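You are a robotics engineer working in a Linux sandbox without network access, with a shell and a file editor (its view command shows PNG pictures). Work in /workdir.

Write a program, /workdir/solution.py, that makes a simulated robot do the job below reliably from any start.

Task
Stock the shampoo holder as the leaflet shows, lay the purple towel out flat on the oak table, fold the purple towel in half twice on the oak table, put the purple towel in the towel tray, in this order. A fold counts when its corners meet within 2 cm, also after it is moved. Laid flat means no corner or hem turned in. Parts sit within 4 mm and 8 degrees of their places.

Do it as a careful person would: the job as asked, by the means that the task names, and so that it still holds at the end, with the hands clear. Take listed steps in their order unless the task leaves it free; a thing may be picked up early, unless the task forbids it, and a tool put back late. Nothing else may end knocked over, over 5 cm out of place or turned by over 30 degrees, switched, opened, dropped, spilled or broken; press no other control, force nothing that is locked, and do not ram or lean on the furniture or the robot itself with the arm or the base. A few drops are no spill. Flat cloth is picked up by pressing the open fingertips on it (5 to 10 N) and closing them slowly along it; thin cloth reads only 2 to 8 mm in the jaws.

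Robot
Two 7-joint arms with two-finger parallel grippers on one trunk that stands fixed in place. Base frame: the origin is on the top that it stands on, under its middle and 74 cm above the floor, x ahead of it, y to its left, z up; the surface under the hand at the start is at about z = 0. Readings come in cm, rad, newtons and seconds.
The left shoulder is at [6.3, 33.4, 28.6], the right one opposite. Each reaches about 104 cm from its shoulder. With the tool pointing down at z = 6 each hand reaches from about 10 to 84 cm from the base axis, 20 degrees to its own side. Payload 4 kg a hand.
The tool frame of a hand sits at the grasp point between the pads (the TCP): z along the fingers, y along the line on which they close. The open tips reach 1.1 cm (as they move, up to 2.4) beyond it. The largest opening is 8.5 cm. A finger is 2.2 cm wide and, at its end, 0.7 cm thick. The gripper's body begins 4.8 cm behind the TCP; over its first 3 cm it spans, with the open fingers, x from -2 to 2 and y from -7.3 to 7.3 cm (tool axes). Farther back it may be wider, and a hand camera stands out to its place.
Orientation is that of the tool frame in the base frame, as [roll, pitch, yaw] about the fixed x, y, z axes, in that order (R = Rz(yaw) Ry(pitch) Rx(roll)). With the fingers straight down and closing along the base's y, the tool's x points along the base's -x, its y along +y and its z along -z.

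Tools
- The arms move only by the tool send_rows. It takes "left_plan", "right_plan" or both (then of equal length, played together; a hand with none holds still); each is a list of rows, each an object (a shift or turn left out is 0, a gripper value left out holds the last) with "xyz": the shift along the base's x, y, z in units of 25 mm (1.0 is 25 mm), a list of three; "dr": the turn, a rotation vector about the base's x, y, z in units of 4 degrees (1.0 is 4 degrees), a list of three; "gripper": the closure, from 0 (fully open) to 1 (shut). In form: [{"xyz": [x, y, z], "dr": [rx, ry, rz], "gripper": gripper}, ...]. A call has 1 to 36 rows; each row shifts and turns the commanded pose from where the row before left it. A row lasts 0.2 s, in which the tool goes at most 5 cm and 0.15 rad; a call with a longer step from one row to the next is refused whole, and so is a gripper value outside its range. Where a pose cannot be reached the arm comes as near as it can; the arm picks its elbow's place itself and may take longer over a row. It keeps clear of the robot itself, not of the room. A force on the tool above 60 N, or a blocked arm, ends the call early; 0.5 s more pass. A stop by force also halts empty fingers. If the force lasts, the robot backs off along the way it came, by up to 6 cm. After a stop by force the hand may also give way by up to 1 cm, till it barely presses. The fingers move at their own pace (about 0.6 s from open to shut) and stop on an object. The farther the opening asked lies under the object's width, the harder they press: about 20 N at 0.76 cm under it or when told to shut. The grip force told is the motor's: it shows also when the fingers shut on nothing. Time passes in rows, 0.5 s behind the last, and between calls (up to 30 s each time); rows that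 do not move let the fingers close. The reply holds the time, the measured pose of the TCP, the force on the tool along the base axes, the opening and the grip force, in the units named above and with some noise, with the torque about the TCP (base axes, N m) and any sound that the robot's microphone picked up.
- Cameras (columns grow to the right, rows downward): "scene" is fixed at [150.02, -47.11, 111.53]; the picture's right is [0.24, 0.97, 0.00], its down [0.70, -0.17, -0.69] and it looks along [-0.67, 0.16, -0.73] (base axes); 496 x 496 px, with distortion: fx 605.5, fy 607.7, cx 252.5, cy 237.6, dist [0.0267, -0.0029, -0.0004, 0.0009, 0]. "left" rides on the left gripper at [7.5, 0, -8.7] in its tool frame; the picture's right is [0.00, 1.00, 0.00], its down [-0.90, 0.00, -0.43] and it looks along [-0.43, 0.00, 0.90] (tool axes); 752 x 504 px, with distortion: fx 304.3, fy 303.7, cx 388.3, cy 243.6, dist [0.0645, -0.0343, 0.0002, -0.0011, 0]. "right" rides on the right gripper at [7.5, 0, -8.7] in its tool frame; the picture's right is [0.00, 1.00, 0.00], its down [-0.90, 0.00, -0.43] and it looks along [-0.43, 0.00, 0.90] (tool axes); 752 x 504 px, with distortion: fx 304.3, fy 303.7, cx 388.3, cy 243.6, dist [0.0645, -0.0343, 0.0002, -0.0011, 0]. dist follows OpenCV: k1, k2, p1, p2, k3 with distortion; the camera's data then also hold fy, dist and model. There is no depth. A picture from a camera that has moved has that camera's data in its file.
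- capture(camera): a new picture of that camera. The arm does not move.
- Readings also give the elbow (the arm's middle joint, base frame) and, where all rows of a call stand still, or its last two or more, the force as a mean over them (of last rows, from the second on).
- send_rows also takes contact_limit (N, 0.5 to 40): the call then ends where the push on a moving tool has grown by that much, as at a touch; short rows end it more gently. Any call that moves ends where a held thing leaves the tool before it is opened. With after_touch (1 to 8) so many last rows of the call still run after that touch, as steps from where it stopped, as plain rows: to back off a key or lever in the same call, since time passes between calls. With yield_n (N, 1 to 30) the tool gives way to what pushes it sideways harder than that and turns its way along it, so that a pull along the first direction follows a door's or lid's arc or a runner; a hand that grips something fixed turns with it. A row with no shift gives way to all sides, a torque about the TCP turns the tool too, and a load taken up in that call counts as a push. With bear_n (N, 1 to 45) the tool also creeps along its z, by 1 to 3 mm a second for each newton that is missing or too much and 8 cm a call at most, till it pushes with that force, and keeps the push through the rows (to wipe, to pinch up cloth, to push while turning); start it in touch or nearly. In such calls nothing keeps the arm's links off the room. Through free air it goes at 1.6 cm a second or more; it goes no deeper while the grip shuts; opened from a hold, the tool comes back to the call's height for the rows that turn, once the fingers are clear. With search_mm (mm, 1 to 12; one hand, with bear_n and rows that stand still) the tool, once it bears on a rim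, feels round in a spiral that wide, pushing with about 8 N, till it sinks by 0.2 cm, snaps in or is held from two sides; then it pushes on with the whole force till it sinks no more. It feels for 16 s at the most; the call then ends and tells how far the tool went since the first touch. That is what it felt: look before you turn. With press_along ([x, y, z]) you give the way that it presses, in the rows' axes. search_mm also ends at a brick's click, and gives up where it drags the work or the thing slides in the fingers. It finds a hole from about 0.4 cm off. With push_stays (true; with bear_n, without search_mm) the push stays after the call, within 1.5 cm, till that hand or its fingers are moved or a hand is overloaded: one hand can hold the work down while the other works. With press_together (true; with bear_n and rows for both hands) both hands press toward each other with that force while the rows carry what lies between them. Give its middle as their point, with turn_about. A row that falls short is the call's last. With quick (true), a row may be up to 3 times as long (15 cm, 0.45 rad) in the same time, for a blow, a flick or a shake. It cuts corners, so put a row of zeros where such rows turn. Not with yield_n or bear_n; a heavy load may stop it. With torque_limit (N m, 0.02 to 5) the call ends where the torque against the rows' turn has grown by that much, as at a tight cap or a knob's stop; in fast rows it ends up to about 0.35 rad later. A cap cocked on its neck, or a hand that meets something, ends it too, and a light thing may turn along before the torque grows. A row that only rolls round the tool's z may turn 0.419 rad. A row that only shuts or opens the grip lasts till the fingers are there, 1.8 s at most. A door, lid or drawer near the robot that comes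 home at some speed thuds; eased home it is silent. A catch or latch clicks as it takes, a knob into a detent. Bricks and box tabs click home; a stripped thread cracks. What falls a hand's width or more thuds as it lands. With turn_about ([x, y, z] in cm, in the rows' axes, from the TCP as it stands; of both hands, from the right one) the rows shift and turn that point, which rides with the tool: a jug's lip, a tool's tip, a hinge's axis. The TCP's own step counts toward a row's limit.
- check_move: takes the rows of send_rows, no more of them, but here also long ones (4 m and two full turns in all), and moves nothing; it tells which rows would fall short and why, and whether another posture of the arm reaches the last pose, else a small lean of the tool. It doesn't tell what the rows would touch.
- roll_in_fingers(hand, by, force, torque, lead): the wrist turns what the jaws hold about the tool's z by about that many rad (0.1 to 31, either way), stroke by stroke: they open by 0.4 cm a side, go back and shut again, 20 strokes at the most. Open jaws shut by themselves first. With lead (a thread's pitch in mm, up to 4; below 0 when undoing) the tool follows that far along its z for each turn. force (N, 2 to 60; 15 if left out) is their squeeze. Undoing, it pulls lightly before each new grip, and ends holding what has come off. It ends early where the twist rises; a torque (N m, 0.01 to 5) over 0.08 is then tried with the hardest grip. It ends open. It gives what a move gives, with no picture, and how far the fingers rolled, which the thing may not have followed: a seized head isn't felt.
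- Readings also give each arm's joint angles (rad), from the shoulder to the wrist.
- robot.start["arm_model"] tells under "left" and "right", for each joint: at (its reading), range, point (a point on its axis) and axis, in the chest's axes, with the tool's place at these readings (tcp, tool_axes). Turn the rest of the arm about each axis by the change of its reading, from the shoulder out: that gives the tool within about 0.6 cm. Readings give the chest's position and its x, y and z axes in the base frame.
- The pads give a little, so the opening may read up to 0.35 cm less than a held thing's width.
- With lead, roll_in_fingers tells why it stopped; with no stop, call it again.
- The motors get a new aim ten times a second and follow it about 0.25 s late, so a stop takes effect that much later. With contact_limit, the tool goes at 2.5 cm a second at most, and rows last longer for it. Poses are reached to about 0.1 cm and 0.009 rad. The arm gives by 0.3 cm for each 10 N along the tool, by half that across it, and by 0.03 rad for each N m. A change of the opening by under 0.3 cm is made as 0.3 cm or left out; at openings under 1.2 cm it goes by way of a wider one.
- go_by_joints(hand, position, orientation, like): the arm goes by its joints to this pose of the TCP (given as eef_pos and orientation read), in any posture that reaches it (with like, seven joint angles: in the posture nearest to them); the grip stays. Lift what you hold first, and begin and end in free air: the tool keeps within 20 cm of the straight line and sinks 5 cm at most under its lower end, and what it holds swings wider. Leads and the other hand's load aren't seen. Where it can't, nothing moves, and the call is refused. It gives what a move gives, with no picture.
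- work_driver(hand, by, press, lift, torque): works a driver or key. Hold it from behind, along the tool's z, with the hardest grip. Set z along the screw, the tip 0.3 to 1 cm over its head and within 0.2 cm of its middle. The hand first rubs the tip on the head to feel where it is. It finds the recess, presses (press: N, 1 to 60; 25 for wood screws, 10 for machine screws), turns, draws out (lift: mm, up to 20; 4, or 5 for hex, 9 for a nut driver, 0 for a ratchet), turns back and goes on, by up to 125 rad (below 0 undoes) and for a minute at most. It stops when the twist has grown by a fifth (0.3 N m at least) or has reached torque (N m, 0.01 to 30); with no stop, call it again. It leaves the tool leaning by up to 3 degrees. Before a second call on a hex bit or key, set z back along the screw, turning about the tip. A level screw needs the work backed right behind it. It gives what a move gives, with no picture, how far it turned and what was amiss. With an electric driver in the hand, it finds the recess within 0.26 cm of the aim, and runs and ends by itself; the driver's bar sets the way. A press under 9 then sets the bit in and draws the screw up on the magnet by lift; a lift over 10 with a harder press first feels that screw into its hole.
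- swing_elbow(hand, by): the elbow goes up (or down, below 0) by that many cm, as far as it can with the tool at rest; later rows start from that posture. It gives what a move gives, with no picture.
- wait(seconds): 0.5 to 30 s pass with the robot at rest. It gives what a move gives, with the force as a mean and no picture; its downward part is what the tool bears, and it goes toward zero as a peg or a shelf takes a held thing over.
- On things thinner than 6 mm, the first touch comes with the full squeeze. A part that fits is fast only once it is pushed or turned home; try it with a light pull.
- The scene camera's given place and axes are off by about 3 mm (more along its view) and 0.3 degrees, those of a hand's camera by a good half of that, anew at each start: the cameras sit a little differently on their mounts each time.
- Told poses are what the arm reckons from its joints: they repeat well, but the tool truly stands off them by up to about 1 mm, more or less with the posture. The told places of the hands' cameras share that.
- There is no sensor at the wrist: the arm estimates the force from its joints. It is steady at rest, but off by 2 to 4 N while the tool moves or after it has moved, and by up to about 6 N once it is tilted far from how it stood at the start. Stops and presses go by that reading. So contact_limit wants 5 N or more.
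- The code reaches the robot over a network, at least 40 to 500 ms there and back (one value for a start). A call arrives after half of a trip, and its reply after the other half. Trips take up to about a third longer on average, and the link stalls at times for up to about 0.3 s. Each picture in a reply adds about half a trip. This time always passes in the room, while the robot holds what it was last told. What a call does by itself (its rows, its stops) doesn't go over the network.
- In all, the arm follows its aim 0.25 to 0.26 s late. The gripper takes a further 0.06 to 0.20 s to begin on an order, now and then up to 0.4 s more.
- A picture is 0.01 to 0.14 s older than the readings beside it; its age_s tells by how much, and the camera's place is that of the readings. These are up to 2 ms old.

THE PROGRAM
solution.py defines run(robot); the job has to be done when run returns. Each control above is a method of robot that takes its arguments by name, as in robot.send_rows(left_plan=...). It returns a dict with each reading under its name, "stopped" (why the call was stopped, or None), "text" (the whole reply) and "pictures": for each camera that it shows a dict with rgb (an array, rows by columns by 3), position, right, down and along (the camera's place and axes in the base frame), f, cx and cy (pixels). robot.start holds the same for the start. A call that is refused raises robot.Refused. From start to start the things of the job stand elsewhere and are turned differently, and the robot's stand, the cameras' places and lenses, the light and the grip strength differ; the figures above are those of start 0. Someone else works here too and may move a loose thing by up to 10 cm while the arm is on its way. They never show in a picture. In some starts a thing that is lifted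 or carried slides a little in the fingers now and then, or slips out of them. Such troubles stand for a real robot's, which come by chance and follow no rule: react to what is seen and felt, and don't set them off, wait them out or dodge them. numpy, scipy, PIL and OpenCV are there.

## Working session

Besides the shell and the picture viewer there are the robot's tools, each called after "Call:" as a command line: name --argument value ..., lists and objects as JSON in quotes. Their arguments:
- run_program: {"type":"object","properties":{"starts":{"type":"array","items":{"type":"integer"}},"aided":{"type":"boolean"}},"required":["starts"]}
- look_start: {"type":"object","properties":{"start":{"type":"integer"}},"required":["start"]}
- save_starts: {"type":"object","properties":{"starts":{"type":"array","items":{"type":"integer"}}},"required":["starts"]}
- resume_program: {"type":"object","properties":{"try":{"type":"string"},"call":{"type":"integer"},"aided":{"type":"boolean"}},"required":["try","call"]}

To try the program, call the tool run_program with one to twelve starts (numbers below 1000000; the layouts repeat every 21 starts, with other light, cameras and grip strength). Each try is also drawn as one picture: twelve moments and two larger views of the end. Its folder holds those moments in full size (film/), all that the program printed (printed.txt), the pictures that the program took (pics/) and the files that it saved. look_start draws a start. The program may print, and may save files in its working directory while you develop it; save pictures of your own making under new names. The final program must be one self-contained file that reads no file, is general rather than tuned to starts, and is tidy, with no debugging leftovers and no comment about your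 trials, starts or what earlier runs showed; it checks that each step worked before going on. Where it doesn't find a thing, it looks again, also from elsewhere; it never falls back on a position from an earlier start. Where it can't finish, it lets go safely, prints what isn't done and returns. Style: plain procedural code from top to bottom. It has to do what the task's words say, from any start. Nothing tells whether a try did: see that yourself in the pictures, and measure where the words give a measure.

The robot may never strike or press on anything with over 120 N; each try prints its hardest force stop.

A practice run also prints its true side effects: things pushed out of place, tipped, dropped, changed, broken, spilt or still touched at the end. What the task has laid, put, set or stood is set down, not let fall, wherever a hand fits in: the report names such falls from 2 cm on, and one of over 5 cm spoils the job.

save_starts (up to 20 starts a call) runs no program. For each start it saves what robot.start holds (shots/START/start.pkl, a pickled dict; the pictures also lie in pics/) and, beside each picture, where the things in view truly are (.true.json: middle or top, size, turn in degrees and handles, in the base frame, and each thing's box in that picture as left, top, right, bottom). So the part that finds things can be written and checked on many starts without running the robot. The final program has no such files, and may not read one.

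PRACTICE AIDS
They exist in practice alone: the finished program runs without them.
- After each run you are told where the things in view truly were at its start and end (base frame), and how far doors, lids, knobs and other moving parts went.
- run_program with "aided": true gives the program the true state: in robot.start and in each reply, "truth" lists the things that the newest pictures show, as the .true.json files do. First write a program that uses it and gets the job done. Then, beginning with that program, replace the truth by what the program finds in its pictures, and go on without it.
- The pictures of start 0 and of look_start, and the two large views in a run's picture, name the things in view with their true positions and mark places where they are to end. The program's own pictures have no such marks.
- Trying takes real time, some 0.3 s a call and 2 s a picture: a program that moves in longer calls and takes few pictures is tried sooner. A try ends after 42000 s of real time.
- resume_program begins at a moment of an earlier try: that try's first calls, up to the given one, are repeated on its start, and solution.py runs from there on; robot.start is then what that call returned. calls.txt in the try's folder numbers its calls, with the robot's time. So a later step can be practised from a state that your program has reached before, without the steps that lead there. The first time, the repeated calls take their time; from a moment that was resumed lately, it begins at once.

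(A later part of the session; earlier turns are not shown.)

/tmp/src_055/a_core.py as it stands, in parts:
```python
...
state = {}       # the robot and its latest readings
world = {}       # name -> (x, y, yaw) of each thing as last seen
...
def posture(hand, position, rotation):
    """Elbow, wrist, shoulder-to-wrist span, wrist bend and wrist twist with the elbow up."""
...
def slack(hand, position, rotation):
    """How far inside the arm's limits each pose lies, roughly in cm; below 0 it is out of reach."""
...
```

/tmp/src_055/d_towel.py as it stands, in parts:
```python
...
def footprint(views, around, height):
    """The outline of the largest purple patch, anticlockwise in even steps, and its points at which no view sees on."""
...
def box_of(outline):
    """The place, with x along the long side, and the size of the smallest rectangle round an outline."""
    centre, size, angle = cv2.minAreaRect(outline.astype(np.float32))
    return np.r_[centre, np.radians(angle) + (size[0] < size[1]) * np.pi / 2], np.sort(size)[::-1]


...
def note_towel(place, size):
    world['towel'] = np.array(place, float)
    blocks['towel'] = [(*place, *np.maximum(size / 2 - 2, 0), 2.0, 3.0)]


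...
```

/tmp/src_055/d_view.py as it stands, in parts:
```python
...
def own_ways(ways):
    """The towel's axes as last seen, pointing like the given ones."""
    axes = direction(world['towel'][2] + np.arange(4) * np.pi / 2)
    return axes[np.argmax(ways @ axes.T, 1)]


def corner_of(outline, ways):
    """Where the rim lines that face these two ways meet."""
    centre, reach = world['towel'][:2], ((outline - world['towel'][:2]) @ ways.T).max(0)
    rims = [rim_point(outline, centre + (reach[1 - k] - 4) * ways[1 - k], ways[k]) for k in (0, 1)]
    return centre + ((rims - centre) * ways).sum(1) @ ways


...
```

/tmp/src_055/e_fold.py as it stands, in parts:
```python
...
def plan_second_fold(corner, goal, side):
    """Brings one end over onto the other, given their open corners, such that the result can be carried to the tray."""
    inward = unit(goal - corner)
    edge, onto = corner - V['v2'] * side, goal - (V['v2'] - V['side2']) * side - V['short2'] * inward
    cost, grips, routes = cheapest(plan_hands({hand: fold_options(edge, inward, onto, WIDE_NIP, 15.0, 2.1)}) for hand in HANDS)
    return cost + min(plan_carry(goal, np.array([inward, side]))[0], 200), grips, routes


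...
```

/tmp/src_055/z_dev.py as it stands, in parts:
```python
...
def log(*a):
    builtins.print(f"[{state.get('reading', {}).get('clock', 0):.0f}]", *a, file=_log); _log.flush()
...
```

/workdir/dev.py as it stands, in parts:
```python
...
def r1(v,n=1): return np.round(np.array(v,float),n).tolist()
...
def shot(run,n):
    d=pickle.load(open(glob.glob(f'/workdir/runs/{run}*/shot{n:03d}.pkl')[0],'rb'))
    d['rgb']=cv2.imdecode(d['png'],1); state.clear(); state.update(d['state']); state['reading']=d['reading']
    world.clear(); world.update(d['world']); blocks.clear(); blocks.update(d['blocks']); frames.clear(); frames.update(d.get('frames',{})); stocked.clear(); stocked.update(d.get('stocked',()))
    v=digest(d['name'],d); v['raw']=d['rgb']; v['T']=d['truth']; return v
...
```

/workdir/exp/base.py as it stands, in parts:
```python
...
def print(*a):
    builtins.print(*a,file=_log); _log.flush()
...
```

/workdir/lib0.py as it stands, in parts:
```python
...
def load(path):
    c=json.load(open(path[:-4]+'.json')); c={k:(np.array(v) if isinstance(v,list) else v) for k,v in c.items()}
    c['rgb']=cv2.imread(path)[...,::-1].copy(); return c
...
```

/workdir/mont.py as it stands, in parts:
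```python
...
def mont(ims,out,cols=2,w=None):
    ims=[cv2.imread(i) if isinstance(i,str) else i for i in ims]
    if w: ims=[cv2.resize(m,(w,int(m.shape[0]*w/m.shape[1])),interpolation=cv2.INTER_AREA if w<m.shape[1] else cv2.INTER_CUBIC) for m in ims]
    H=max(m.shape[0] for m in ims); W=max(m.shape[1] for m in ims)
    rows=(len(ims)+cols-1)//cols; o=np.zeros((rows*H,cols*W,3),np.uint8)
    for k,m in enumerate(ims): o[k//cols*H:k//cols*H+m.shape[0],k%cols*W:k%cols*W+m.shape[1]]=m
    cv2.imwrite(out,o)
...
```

```bash
cd /workdir && grep -v -e '   shot' runs/055_start149/log.txt | awk -F'[][]' '$2>1280' | cut -c1-260 | head -70; echo; grep -v -e '   shot' runs/055_start155/log.txt | awk -F'[][]' '$2>400 && $2<720' | cut -c1-200 | head -70
```

```text
      EST 2.39 u   1.0   1.1   0.9  -0.8 v  -0.5   0.3   0.6  -1.1 score 2214 shots [70, 71, 72, 73, 74]
[1282]    view T [[45.1, 17.7, 0.3], [44.8, 17.4, 1.0], [44.6, 17.5, 1.5], [45.2, 18.8, 2.5]] open 0.26 top 3.9 gaps 01:0.4 32:1.4 03:1.1 12:0.2 02:0.5 13:1.5
[1282] CORNERS table 
[1299] tray [67.91, 55.55, 1.58] [67.94, 55.48, 1.57] 1.0 [[68.0, 55.5, 1.1], ('tilt', 0), ('foot_top_z', [0.0, 2.2])]
[1299] plan carry 9.2 [[-1.0, -0.0], [0.0, -1.0]]
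[1304] pinch left [42.2, 17.4] [-0.08, 1.0] tilt -0.0 shift -0.25 1.0
[1312]    shut True 1.1 1.56 [-0.7, -0.2, 1.5]
[1328]    laid [1.48] T [[52.2, 50.1, 1.5], [51.9, 50.5, 2.9], [51.7, 50.6, 3.7], [51.7, 50.2, 5.1]] open 0.2 top 8.1 gaps 01:0.5 32:0.4 03:0.5 12:0.2 02:0.7 13:0.4
[1337] towel [56.38, 56.7, 0.05] [21.01, 14.2] area 0.23 1 T [[49.4, 49.8, 0.3], [48.4, 50.5, 0.8], [48.2, 50.3, 1.6], [49.7, 50.1, 5.3]] open 0.23 top 8.1 gaps 01:1.2 32:1.5 03:0.4 12:0.3 02:1.3 13:1.4
[1337] sizes [[20.91, 17.98], [9.86, 13.35]] 0.873 tray -7.8
[1337] STAGE 4
[1337] plan tug 7.3
[1340] pinch left [66.8, 56.7] [-1.0, -0.0] tilt 0.2 shift -0.2 0.95
[1348]    shut True -0.15 0.84 [-0.1, -2.1, 6.1]
[1352]    laid [0.95] T [[56.7, 52.5, 0.8], [56.4, 53.4, 1.4], [56.5, 53.5, 1.9], [57.6, 53.1, 2.6]] open 0.23 top 6.3 gaps 01:0.9 32:1.2 03:1.1 12:0.1 02:1.0 13:1.2
[1358] towel [67.76, 58.4, 3.03] [21.77, 13.72] area 0.247 1 T [[56.7, 52.5, 0.8], [56.4, 53.4, 1.4], [56.5, 53.5, 1.9], [57.5, 53.1, 2.6]] open 0.26 top 4.8 gaps 01:0.9 32:1.1 03:1.0 12:0.1 02:1.0 13:1.1
[1358] sizes [[21.64, 20.38], [12.73, 13.51]] 0.934 tray -0.62
[1358] STAGE 4
[1358] plan tug inf
[1358] TROUBLE the towel cannot be reached where it lies
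[1364] towel [67.86, 58.24, 3.02] [21.74, 13.57] area 0.246 1 T [[56.7, 52.5, 0.8], [56.4, 53.4, 1.4], [56.5, 53.5, 1.9], [57.5, 53.1, 2.6]] open 0.26 top 4.8 gaps 01:0.9 32:1.1 03:1.0 12:0.1 02:1.0 13:1.1
[1364] sizes [[21.65, 20.53], [12.85, 13.33]] 0.941 tray -0.42
[1364] STAGE 4
[1364] plan tug inf
[1364] TROUBLE the towel cannot be reached where it lies
[1369] towel [67.83, 58.26, 3.02] [21.68, 13.6] area 0.245 1 T [[56.7, 52.5, 0.8], [56.4, 53.4, 1.4], [56.5, 53.5, 1.9], [57.5, 53.1, 2.6]] open 0.26 top 4.8 gaps 01:0.9 32:1.1 03:1.0 12:0.1 02:1.0 13:1.1
[1369] sizes [[21.62, 20.43], [12.8, 13.34]] 0.939 tray -0.41
[1369] STAGE 4
[1372]    view T [[56.7, 52.5, 0.8], [56.4, 53.4, 1.4], [56.5, 53.5, 1.9], [57.5, 53.1, 2.6]] open 0.26 top 4.8 gaps 01:0.9 32:1.1 03:1.0 12:0.1 02:1.0 13:1.1
[1376]    elbow [-3.1, 9.4, 1.8] [-1.4, 4.9, 0.5] 1.4
[1376]    view T [[56.7, 52.5, 0.8], [56.4, 53.4, 1.4], [56.5, 53.5, 1.9], [57.5, 53.1, 2.6]] open 0.26 top 4.8 gaps 01:0.9 32:1.1 03:1.0 12:0.1 02:1.0 13:1.1
[1378]    view T [[56.7, 52.5, 0.8], [56.4, 53.4, 1.4], [56.5, 53.5, 1.9], [57.5, 53.1, 2.6]] open 0.26 top 4.8 gaps 01:0.9 32:1.1 03:1.0 12:0.1 02:1.0 13:1.1
[1382]    > 677 left hand out of reach, approached as far as the arm can: row 1
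[1382]    elbow [-4.3, 12.1, 2.7] [-3.0, 8.8, 1.4] 1.3
[1382]    view T [[56.7, 52.5, 0.8], [56.4, 53.4, 1.4], [56.5, 53.5, 1.9], [57.5, 53.1, 2.6]] open 0.26 top 4.8 gaps 01:0.9 32:1.1 03:1.0 12:0.1 02:1.0 13:1.1
[1384]    > 680 left hand out of reach, approached as far as the arm can: row 1
[1384]    elbow [-3.0, 8.8, 1.4] [-3.0, 8.8, 1.4] 1.1
[1388]    elbow [1.7, 17.8, 6.2] [0.5, 4.0, 0.3] 2.9
[1388]    view T [[56.7, 52.5, 0.8], [56.4, 53.4, 1.4], [56.5, 53.5, 1.9], [57.5, 53.1, 2.6]] open 0.26 top 4.8 gaps 01:0.9 32:1.1 03:1.0 12:0.1 02:1.0 13:1.1
[1388] CORNERS tray 
[1388] TROUBLE the corners do not meet in the tray
[1406]    > 687 left hand out of reach, approached as far as the arm can: row 2 (row 2: joint 5, 7 at its end (1 is at the shoulder); short by 2.0 cm and 0.122 rad)
[1420] TIMEOUT

[417]    laid [0.4] T [[25.5, 43.2, 0.3], [22.8, 59.3, 1.7], [33.0, 24.1, 0.3], [29.1, 12.0, 1.8]] open 0.56 top 3.0
[430]    elbow [12.9, -9.8, 3.3] [6.1, -3.1, 0.6] 1.7
[434]    elbow [9.0, -4.3, 3.1] [3.7, -0.9, 0.4] 2.5
[434] towel [30.05, 36.12, 1.72] [50.31, 19.63] area 0.579 1 T [[25.5, 43.2, 0.3], [22.8, 59.3, 1.6], [33.0, 24.2, 0.3], [30.1, 10.1, 0.5]] open 0.58 top 2.9
[434] sizes [[27.47, 24.91], [6.52, 1.66]] 0.663 tray -32.11
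[434] STAGE 0
[434] tips [(0.89, [30.3, 10.5]), (0.51, [42.2, 21.9]), (0.23, [39.5, 40.0]), (0.23, [24.7, 59.5]), (0.23, [21.6, 58.7])]
[434] pairs [(0.31, [30.3, 10.5], [39.5, 40.0]), (0.29, [42.2, 21.9], [24.7, 59.5]), (0.26, [42.2, 21.9], [21.6, 58.7])] -5.1
[443]    elbow [-9.2, 25.9, 5.9] [0.2, 6.2, 0.2] 2.9
[445]    contorted right
[454] pinch left [39.5, 38.2] [-1.0, -0.0] tilt -0.2 shift -0.25 1.0
[461]    shut True -0.1 0.45 [0.5, 1.1, -0.5]
[471]    elbow [-12.9, 6.3, 4.4] [-4.5, 2.4, 0.5] 2.1
[471] pinch right [31.7, 11.7] [-0.65, 0.76] tilt -0.0 shift -0.4 1.0
[478]    shut True -0.1 0.65 [1.1, -0.5, -1.5]
[482]    hang [[-0.2, 0.1, 0.0], [0.2, -0.6, -0.4]] T [[38.4, 39.4, 0.4], [51.1, 54.1, 6.4], [47.6, 41.1, 18.1], [46.2, 20.8, 29.1]] open 0.18 top 31.3 gaps 01:19.4 32:20.3 03:20.2 12:13.5 02:9.4 13:3
[485]    > 244 stopped in row 9 (right hand): the force on the tool changed by as much as was asked; the commanded pose now lies on the row's line, as far along as the tool got
[485]    taut False 30.8 [[0.7, -2.9, 1.2], [-0.2, 3.7, 0.2]] T [[40.9, 38.4, 0.3], [49.9, 58.7, 6.5], [47.5, 39.7, 20.9], [46.0, 19.2, 28.9]] open 0.15 top 31.4 gaps 01:22.2 32:20.6 03:19.9 12:19.2 0
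[490]    laid [0.45, 0.6] T [[40.9, 38.5, 0.3], [36.0, 60.2, 0.4], [29.9, 40.4, 1.1], [20.3, 18.6, 0.5]] open 0.6 top 2.9
[500] TROUBLE no viewpoint is within reach
[506]    elbow [-2.1, 15.8, 2.0] [0.1, 6.8, 0.4] 2.1
[515] TROUBLE no viewpoint is within reach
[532] towel [25.76, 42.89, 0.38] [39.46, 26.58] area 0.657 2 T [[41.0, 38.5, 0.3], [36.0, 60.2, 0.4], [30.5, 40.6, 1.2], [12.8, 23.2, 1.9]] open 0.65 top 3.4
[532] sizes [[14.8, 36.07], [8.55, 18.65]] 0.708 tray -41.24
[532] STAGE 0
[532] tips [(0.67, [12.0, 24.1]), (0.67, [46.0, 36.8]), (0.22, [45.2, 47.8]), (0.88, [36.1, 60.5]), (0.35, [26.4, 57.6]), (0.51, [18.6, 53.9])]
[532] pairs [(0.74, [12.0, 24.1], [36.1, 60.5]), (0.71, [12.0, 24.1], [46.0, 36.8]), (0.45, [46.0, 36.8], [18.6, 53.9]), (0.45, [12.0, 24.1], [18.6, 53.9])] -3.3
[537] pinch left [20.2, 54.6] [0.41, -0.91] tilt -0.2 shift 0.4 1.0
[545]    shut True -0.1 0.47 [0.3, 0.4, 0.1]
[552] pinch right [45.7, 38.6] [-0.99, -0.17] tilt -0.6 shift -0.1 1.0
[559]    shut True -0.1 0.65 [0.7, -0.6, -0.4]
[564]    hang [[-0.5, 0.0, -0.2], [-0.8, -0.8, -0.3]] T [[13.9, 20.1, 25.8], [18.7, 36.7, 12.8], [9.2, 45.7, 16.4], [12.8, 41.1, 0.3]] open 0.17 top 30.9 gaps 01:17.3 32:5.8 03:21.0 12:13.1 02:26.0 13
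[567]    > 279 stopped in row 10 (right hand): the force on the tool changed by as much as was asked; the commanded pose now lies on the row's line, as far along as the tool got
[567]    taut False 32.9 [[-1.2, -3.3, -1.0], [0.6, 3.8, -0.4]] T [[14.0, 18.7, 25.6], [15.0, 36.2, 15.1], [10.3, 60.4, 15.2], [13.6, 39.5, 2.3]] open 0.13 top 30.9 gaps 01:17.5 32:21.2 03:20.8 12:24.
[573]    laid [0.35, 0.4] T [[38.5, 17.0, 0.7], [27.6, 37.2, 0.3], [28.5, 63.0, 0.3], [15.1, 39.8, 0.9]] open 0.58 top 2.9
[589] towel [37.01, 41.42, 2.47] [40.77, 28.82] area 0.644 2 T [[43.2, 17.7, 0.7], [27.3, 37.2, 0.3], [28.0, 63.1, 0.3], [15.1, 39.7, 1.0]] open 0.65 top 2.5
[589] sizes [[13.22, 16.1], [9.09, 7.92]] 0.62 tray -37.77
[589] STAGE 0
[589] tips [(0.46, [46.2, 19.9]), (0.43, [43.8, 54.6]), (0.9, [28.2, 63.3]), (0.89, [15.3, 40.1]), (0.72, [43.1, 17.8])]
[589] pairs [(0.88, [15.3, 40.1], [43.1, 17.8]), (0.54, [46.2, 19.9], [15.3, 40.1]), (0.5, [43.8, 54.6], [15.3, 40.1]), (0.21, [43.8, 54.6], [43.1, 17.8])] -12.9
[596] pinch left [16.9, 39.1] [0.51, 0.86] tilt -0.6 shift -0.5 1.0
[604]    shut True -0.1 0.4 [0.3, 0.5, -0.9]
[609] pinch right [42.2, 19.6] [0.88, 0.48] tilt -0.0 shift -0.15 1.0
[616]    shut True -0.1 0.47 [0.5, -0.3, 1.0]
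[622]    hang [[-0.5, -0.8, -0.5], [-0.5, 1.1, -0.5]] T [[15.0, 17.9, 30.1], [12.7, 14.7, 9.4], [11.9, 55.1, 6.1], [14.3, 52.0, 28.8]] open 0.2 top 30.8 gaps 01:3.9 32:3.9 03:34.1 12:40.4 02:37.3 13:3
[626]    > 304 stopped in row 14 (right hand): the force on the tool changed by as much as was asked; the commanded pose now lies on the row's line, as far along as the tool got
[626]    taut False 38.7 [[-0.4, -3.5, -0.1], [0.3, 4.7, -1.0]] T [[15.1, 14.8, 30.2], [12.3, 13.1, 9.0], [15.7, 55.9, 5.6], [14.3, 55.5, 28.8]] open 0.11 top 30.9 gaps 01:3.3 32:1.5 03:40.7 12:42.9 0
[631]    laid [0.35, 0.45] T [[40.7, 15.0, 1.9], [18.8, 12.3, 0.3], [17.0, 56.0, 0.3], [40.4, 55.4, 0.4]] open 0.9 top 2.4
[647] towel [30.01, 34.37, 1.57] [43.48, 26.92] area 0.98 2 T [[42.7, 13.4, 2.8], [18.4, 12.3, 0.4], [17.0, 56.0, 0.3], [43.4, 55.3, 1.5]] open 0.99 top 2.8
[647] sizes [[42.13, 41.17], [22.46, 26.4]] 0.947 tray -36.75
[647] STAGE 0
[647] tips [(0.3, [43.0, 14.6]), (0.89, [43.4, 55.8]), (0.91, [17.3, 56.2]), (0.86, [18.5, 12.7])]
[647] pairs [(1.16, [17.3, 56.2], [18.5, 12.7]), (0.48, [43.0, 14.6], [43.4, 55.8])] -27.0
[654]    elbow [-12.0, 2.5, 3.0] [-5.5, 1.3, 0.5] 1.8
[654] pinch right [18.2, 14.4] [0.99, 0.13] tilt -0.0 shift -0.1 1.0
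[662]    shut True -0.1 0.4 [-1.3, 1.1, -0.5]
[664] pinch left [17.2, 54.4] [1.0, -0.06] tilt -0.2 shift -0.1 1.0
[671]    shut True -0.1 0.45 [-0.3, 1.9, -0.5]
[677]    hang [[-0.8, 0.2, 0.7], [-0.6, -0.6, 0.6]] T [[49.5, 14.2, 6.5], [45.7, 15.7, 29.2], [45.4, 56.1, 29.3], [49.7, 56.9, 6.5]] open 0.18 top 30.9 gaps 01:4.1 32:4.4 03:42.7 12:40.4 02:42.1 13:41
[680]    > 329 stopped in row 8 (right hand): the force on the tool changed by as much as was asked; the commanded pose now lies on the row's line, as far along as the tool got
[680]    taut False 40.7 [[0.3, -2.2, 1.0], [0.1, 3.6, -0.9]] T [[47.3, 14.4, 6.0], [45.9, 13.7, 29.2], [45.5, 58.0, 29.2], [46.2, 57.5, 6.2]] open 0.08 top 31.0 gaps 01:1.6 32:0.9 03:43.1 12:44.3 02:
[685]    laid [0.45, 0.4] T [[43.5, 13.8, 0.8], [20.0, 13.3, 1.2], [19.3, 57.0, 1.1], [42.4, 57.4, 1.4]] open 0.95 top 2.6
[699] towel [30.19, 35.79, 1.59] [43.92, 26.74] area 1.014 2 T [[43.5, 13.8, 0.8], [17.2, 13.5, 0.3], [16.4, 56.6, 0.3], [42.4, 57.4, 1.4]] open 1.0 top 1.4
[699] sizes [[43.5, 43.62], [26.21, 26.09]] 0.976 tray -36.77
[699] flat? [[43.86, 25.98], [43.28, 26.35]] -0.1 [0.9, 0.89, 0.87, 0.84]
[699] STAGE 1
[699] flat? [[43.86, 25.98], [43.28, 26.35]] -0.1 [0.9, 0.89, 0.87, 0.84]
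[699] plan F1 4.4
[707] pinch right [17.1, 15.5] [1.0, 0.01] tilt -0.0 shift 0.1 1.0
[715]    shut True -0.1 0.45 [-0.5, 0.7, 0.8]
```

```bash
cd /workdir && for s in 154 161 147 150; do grep -n -e 'STAGE [123]' -e '  shot' -e 'plan F2' -e 'laid' runs/055_start$s/log.txt | awk '/STAGE 1/{p=1} p{print; if(++n>15)exit}' | cut -c1-100 | tr '\n' ';' | sed 's/  */ /g; s/[0-9]*:\[/[/g; s/T \[\[[^;]*//g'; echo; done; cat mont.py
```

```text
[656] STAGE 1;[663] shot 104 right call 364;[676] shot 105 left call 370;[685] shot 106 left call 375;[685] shot 107 right call 377;[689] laid [0.44, 0.27] ;[703] shot 108 right call 385;[703] STAGE 2;[703] plan F2 9.4;[720] shot 109 left call 392;[736] shot 110 left call 397;[750] laid [0.82] ;[765] shot 111 right call 408;[778] shot 112 left call 414;[799] laid [0.27] ;[816] shot 113 right call 426;
[438] STAGE 1;[447] shot 57 right call 237;[462] shot 58 left call 244;[471] shot 59 left call 249;[471] shot 60 right call 251;[475] laid [0.48, 0.27] ;[488] shot 61 right call 259;[488] STAGE 2;[488] plan F2 10.8;[505] shot 62 left call 266;[516] shot 63 left call 271;[531] laid [0.44] ;[543] shot 64 right call 280;[554] shot 65 left call 285;[576] laid [1.29] ;[589] shot 66 right call 297;
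[533] STAGE 1;[542] shot 71 right call 277;[557] shot 72 left call 284;[566] shot 73 left call 289;[566] shot 74 right call 291;[571] laid [0.45, 0.33] ;[580] shot 75 right call 298;[584] shot 76 right call 300;[584] STAGE 2;[584] plan F2 7.5;[590] shot 77 right call 303;[601] shot 78 right call 308;[606] laid [1.32] ;[611] shot 79 right call 314;[611] STAGE 3;[614] shot 80 right call 318;
[431] STAGE 1;[441] shot 56 right call 247;[455] shot 57 left call 253;[469] shot 58 left call 258;[469] shot 59 right call 260;[472] laid [0.6, 0.53] ;[485] shot 60 right call 268;[487] shot 61 right call 270;[487] STAGE 2;[487] plan F2 6.6;[498] shot 62 left call 275;[508] shot 63 left call 280;[513] laid [0.72] ;[527] shot 64 right call 289;[527] STAGE 3;[530] shot 65 right call 293;
import sys,cv2,numpy as np
def mont(ims,out,cols=2,w=None):
    ims=[cv2.imread(i) if isinstance(i,str) else i for i in ims]
    if w: ims=[cv2.resize(m,(w,int(m.shape[0]*w/m.shape[1])),interpolation=cv2.INTER_AREA if w<m.shape[1] else cv2.INTER_CUBIC) for m in ims]
    H=max(m.shape[0] for m in ims); W=max(m.shape[1] for m in ims)
    rows=(len(ims)+cols-1)//cols; o=np.zeros((rows*H,cols*W,3),np.uint8)
    for k,m in enumerate(ims): o[k//cols*H:k//cols*H+m.shape[0],k%cols*W:k%cols*W+m.shape[1]]=m
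    cv2.imwrite(out,o)
if __name__=='__main__':
    cols=int(sys.argv[1]); w=int(sys.argv[2]); ims=[]
    for f in sys.argv[3:]:
        m=cv2.imread(f); cv2.putText(m,f.split('/')[-1][:-4],(5,20),0,0.6,(0,255,255),2); ims.append(m)
    mont(ims,'/workdir/v/m.png',cols,w or None)
```

```bash
cd /workdir && cat > sh.py <<'EOF'
# sh.py cols w run:shot ...
import sys,pickle,glob,cv2
from mont import mont
ims=[]
for a in sys.argv[3:]:
    r,ns=a.split(':')
    for n in ns.split(','):
        d=pickle.load(open(glob.glob(f'/workdir/runs/{r}/shot{int(n):03d}.pkl')[0],'rb')); m=cv2.imdecode(d['png'],1)[...,::-1].copy()
        cv2.putText(m,f"{r[-3:]}:{n} {d['name']} t{d['reading']['clock']:.0f}",(5,25),0,0.9,(0,255,255),2); ims.append(m)
mont(ims,'/workdir/v/m.png',int(sys.argv[1]),int(sys.argv[2]) or None)
EOF
python3 sh.py 4 480 055_start154:108,109,110,111 055_start161:61,62,63,64 055_start150:61,62,63,64
cat > /tmp/t1.py <<'EOF'
exec(open('dev.py').read())
for run,n in (('055_start154',108),('055_start161',61),('055_start150',61),('055_start147',76)):
    v=shot(run,n); 
    outline=footprint([v],world['towel'],0.9)[0]; note_towel(*box_of(outline)); ways=own_ways(state['ways'])
    cost,grips,routes=plan_second_fold(corner_of(outline, ways * [[-1], [1]]), corner_of(outline, ways), ways[1])
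    for h in routes:
        print(run,h,cost,r1(ways,2))
        for P,R in routes[h]:
            e=posture(h,P,R); print('   ',r1(P),'finger along ways',r1(ways@R[:2,2],2),'slack',r1(slack(h,P,R)),'span,bend,twist',r1(e[2:],2))
EOF
python3 /tmp/t1.py
```

```text
055_start154 left 9.449686492182874 [[0.78, 0.63], [0.63, -0.78]]
    [22.1, -24.1, 3.1] finger along ways [0.2, -0.2] slack 3.8 span,bend,twist [67.58, 1.43, 0.49]
    [24.4, -22.4, 8.8] finger along ways [0.2, 0.0] slack 4.7 span,bend,twist [61.72, 1.16, 0.53]
    [27.6, -20.0, 13.9] finger along ways [0.2, 0.0] slack 3.2 span,bend,twist [61.26, 1.22, 0.46]
    [31.5, -17.0, 17.6] finger along ways [0.19, 0.2] slack 3.7 span,bend,twist [55.06, 0.95, 0.49]
    [35.8, -13.7, 19.1] finger along ways [0.18, 0.39] slack 5.4 span,bend,twist [48.14, 0.63, 0.57]
    [40.1, -10.3, 18.2] finger along ways [0.18, 0.39] slack 3.0 span,bend,twist [46.89, 0.55, 0.45]
    [44.9, -6.6, 15.2] finger along ways [-0.18, 0.39] slack 7.2 span,bend,twist [46.93, 0.54, 5.61]
    [48.4, -3.9, 10.5] finger along ways [-0.38, 0.2] slack 8.7 span,bend,twist [54.69, 0.93, 5.55]
    [50.9, -1.9, 4.7] finger along ways [-0.56, -0.0] slack 8.2 span,bend,twist [63.32, 1.33, 5.55]
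055_start161 left 10.845063133721485 [[0.78, 0.63], [0.63, -0.78]]
    [22.2, -24.7, 3.1] finger along ways [0.2, -0.2] slack 3.4 span,bend,twist [68.13, 1.45, 0.48]
    [24.4, -23.1, 8.8] finger along ways [0.2, 0.0] slack 4.6 span,bend,twist [62.3, 1.18, 0.53]
    [27.5, -20.7, 13.9] finger along ways [0.2, 0.0] slack 3.2 span,bend,twist [61.87, 1.24, 0.46]
    [31.4, -17.8, 17.6] finger along ways [0.19, 0.2] slack 3.7 span,bend,twist [55.7, 0.96, 0.49]
    [35.5, -14.6, 19.1] finger along ways [0.18, 0.39] slack 5.5 span,bend,twist [48.79, 0.64, 0.58]
    [39.8, -11.3, 18.2] finger along ways [0.18, 0.39] slack 3.3 span,bend,twist [47.5, 0.57, 0.46]
    [44.4, -7.7, 15.2] finger along ways [-0.19, 0.39] slack 6.8 span,bend,twist [47.25, 0.53, 5.65]
    [47.8, -5.1, 10.5] finger along ways [-0.38, 0.2] slack 8.3 span,bend,twist [54.81, 0.93, 5.57]
    [50.3, -3.2, 4.7] finger along ways [-0.56, -0.01] slack 8.2 span,bend,twist [63.31, 1.32, 5.56]
055_start150 left 7.915258417317469 [[0.72, 0.7], [0.7, -0.72]]
    [25.5, -28.3, 3.0] finger along ways [0.2, -0.0] slack 4.0 span,bend,twist [67.52, 1.28, 3.76]
    [26.4, -27.5, 8.7] finger along ways [-0.0, -0.0] slack 6.7 span,bend,twist [64.77, 1.16, 3.6]
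    [27.2, -26.8, 13.7] finger along ways [-0.0, -0.0] slack 6.1 span,bend,twist [65.43, 1.27, 3.58]
    [28.1, -25.9, 17.2] finger along ways [-0.0, -0.0] slack 5.6 span,bend,twist [65.92, 1.34, 3.56]
    [29.2, -25.0, 18.6] finger along ways [-0.0, -0.0] slack 5.6 span,bend,twist [65.88, 1.36, 3.54]
    [30.2, -24.0, 17.8] finger along ways [-0.0, -0.0] slack 6.3 span,bend,twist [65.16, 1.32, 3.52]
    [31.2, -23.2, 14.8] finger along ways [-0.0, -0.0] slack 7.6 span,bend,twist [63.9, 1.24, 3.5]
    [32.3, -22.1, 10.3] finger along ways [-0.2, 0.0] slack 10.9 span,bend,twist [60.56, 1.02, 3.26]
    [33.5, -21.0, 4.7] finger along ways [-0.56, 0.0] slack 13.7 span,bend,twist [57.76, 0.96, 2.66]
055_start147 right 7.7416728301130595 [[-0.73, 0.69], [0.69, 0.73]]
    [44.1, -4.0, 3.0] finger along ways [0.19, 0.05] slack 10.9 span,bend,twist [48.03, 0.66, 3.46]
    [43.2, -2.5, 8.7] finger along ways [0.0, -0.0] slack 14.6 span,bend,twist [49.34, 0.79, 3.03]
    [42.2, -0.9, 13.7] finger along ways [0.0, -0.0] slack 18.7 span,bend,twist [51.0, 0.92, 2.99]
    [41.0, 1.1, 17.2] finger along ways [0.0, -0.0] slack 18.9 span,bend,twist [52.64, 1.03, 2.94]
    [39.7, 3.3, 18.6] finger along ways [0.0, -0.0] slack 17.7 span,bend,twist [53.76, 1.07, 2.89]
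    [38.4, 5.4, 17.8] finger along ways [0.0, -0.0] slack 17.4 span,bend,twist [54.13, 1.06, 2.84]
    [37.2, 7.4, 14.8] finger along ways [0.0, -0.0] slack 17.7 span,bend,twist [53.83, 1.0, 2.8]
    [35.9, 9.4, 10.3] finger along ways [-0.19, -0.05] slack 15.7 span,bend,twist [55.83, 1.05, 2.54]
    [34.8, 11.3, 4.7] finger along ways [-0.55, -0.13] slack 9.4 span,bend,twist [62.08, 1.36, 2.26]
```

View /workdir/v/m.png

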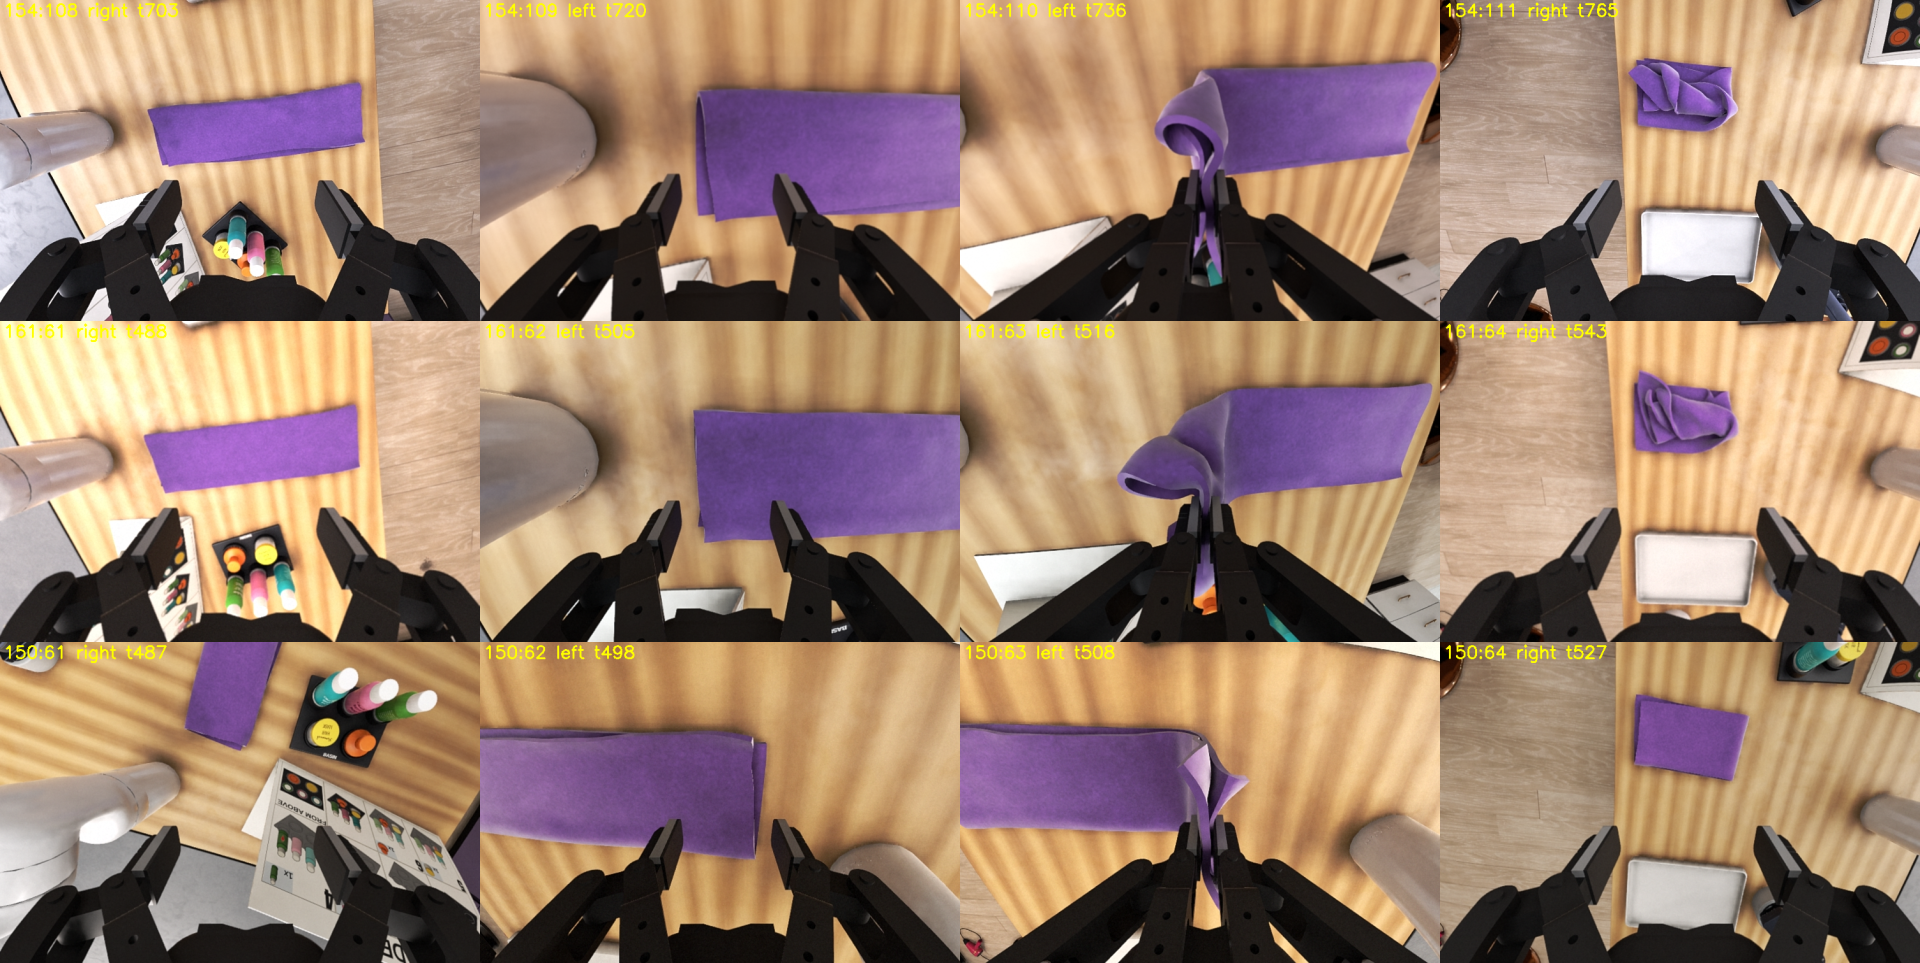

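```bash
cd /workdir && cat > carry.py <<'EOF'
import re,sys,glob,numpy as np
for d in sorted(glob.glob(f'runs/{sys.argv[1]}_*')):
    L=open(d+'/log.txt').read().split('\n'); on=False
    for i,l in enumerate(L):
        if 'plan carry' in l:
            W=np.array(eval(l[l.index('[['):])); on=True
            p=[x for x in L[:i] if ' T [[' in x][-1]; C=np.array(eval(re.search(r'T (\[\[.*?\]\])',p)[1])); o=np.argsort(C[:,2])
            t=[x for x in L[:i] if '] towel [' in x][-1]; pl=eval(re.search(r'towel (\[.*?\])',t)[1]); A=np.array([[np.cos(pl[2]),np.sin(pl[2])],[-np.sin(pl[2]),np.cos(pl[2])]]); A*=np.sign(A@(C.mean(0)[:2]-pl[:2]))[:,None]
            def rep(tag,C,A,extra=''):
                D=(C[o,:2]-C[o[1:3],:2].mean(0))@A.T; f=lambda x:' '.join(f'{a:5.1f}' for a in x)
                print(f'  {tag:8}',f'{np.linalg.norm(D[:,None]-D,axis=-1).max():.1f}','u',f(D[:,0]),' v',f(D[:,1]),' z',f(C[o,2]),extra)
            print(d); rep('table',C,A); continue
        if on and ('Spoil' in l or 'STAGE 0' in l or 'END' in l or 'do not meet' in l): on=False
        if on:
            m=re.search(r'T (\[\[.*?\]\]) open (\S+) top (\S+)',l)
            if m and 'view' not in l: rep(l.split()[1],np.array(eval(m[1])),W,f'open {m[2]} top {m[3]} '+(re.search(r'\] (\[.*?\] \[.*?\]) area',l)[1] if ' area' in l else ''))
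            elif any(k in l for k in('shut','STROKE','plan tug','pinch')): print('      ',l[:110])
EOF
python3 carry.py 055 | head -120; grep -h REP runs/05[0-4]*/log.txt | grep -B1 -e jog -e pats -e drag | head -30
```

```text
runs/055_start147
  table    1.5 u  -0.7   0.1  -0.1  -1.1  v   0.1  -0.2   0.2  -1.0  z   0.3   1.1   1.6   2.2 
       [1257] pinch right [35.2, 15.1] [0.69, -0.73] tilt -0.0 shift -0.05 1.0
       [1266]    shut True 1.1 1.68 [0.4, -2.0, 3.2]
  laid     1.7 u  -0.7   0.1  -0.1  -0.9  v  -0.1  -0.2   0.2  -1.2  z   2.1   2.7   3.6   4.6 open 0.21 top 7.6 
[354] REP tugged  1.8 u   0.2  -0.2  -1.6  v  -0.8  -0.7  -0.7  z   0.7   1.4   2.0   2.5 top 3.9 open 0.26 at  12.2   4.7 w 5.52
[372] REP pats    1.6 u   0.2  -0.2  -1.4  v  -0.8  -0.7  -0.8  z   0.7   1.4   1.9   2.5 top 3.8 open 0.26 at  11.9   5.3 w 5.52
[372] REP pats    1.6 u   0.2  -0.2  -1.4  v  -0.8  -0.7  -0.8  z   0.7   1.4   1.9   2.5 top 3.8 open 0.26 at  11.9   5.3 w 5.52
[379] REP drag    1.2 u   0.6   0.7  -0.5  v  -0.7  -0.5  -0.4  z   0.7   1.3   1.9   2.5 top 3.6 open 0.26 at  11.9   5.3 w 4.0Traceback (most recent call last):
  File "/workdir/carry.py", line 16, in <module>
    if m and 'view' not in l: rep(l.split()[1],np.array(eval(m[1])),W,f'open {m[2]} top {m[3]} '+(re.search(r'\] (\[.*?\] \[.*?\]) area',l)[1] if ' area' in l else ''))
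                                                                                                  ~~~~~~~~~~~~~~~~~~~~~~~~~~~~~~~~~~~~~~~~~^^^
TypeError: 'NoneType' object is not subscriptable
```

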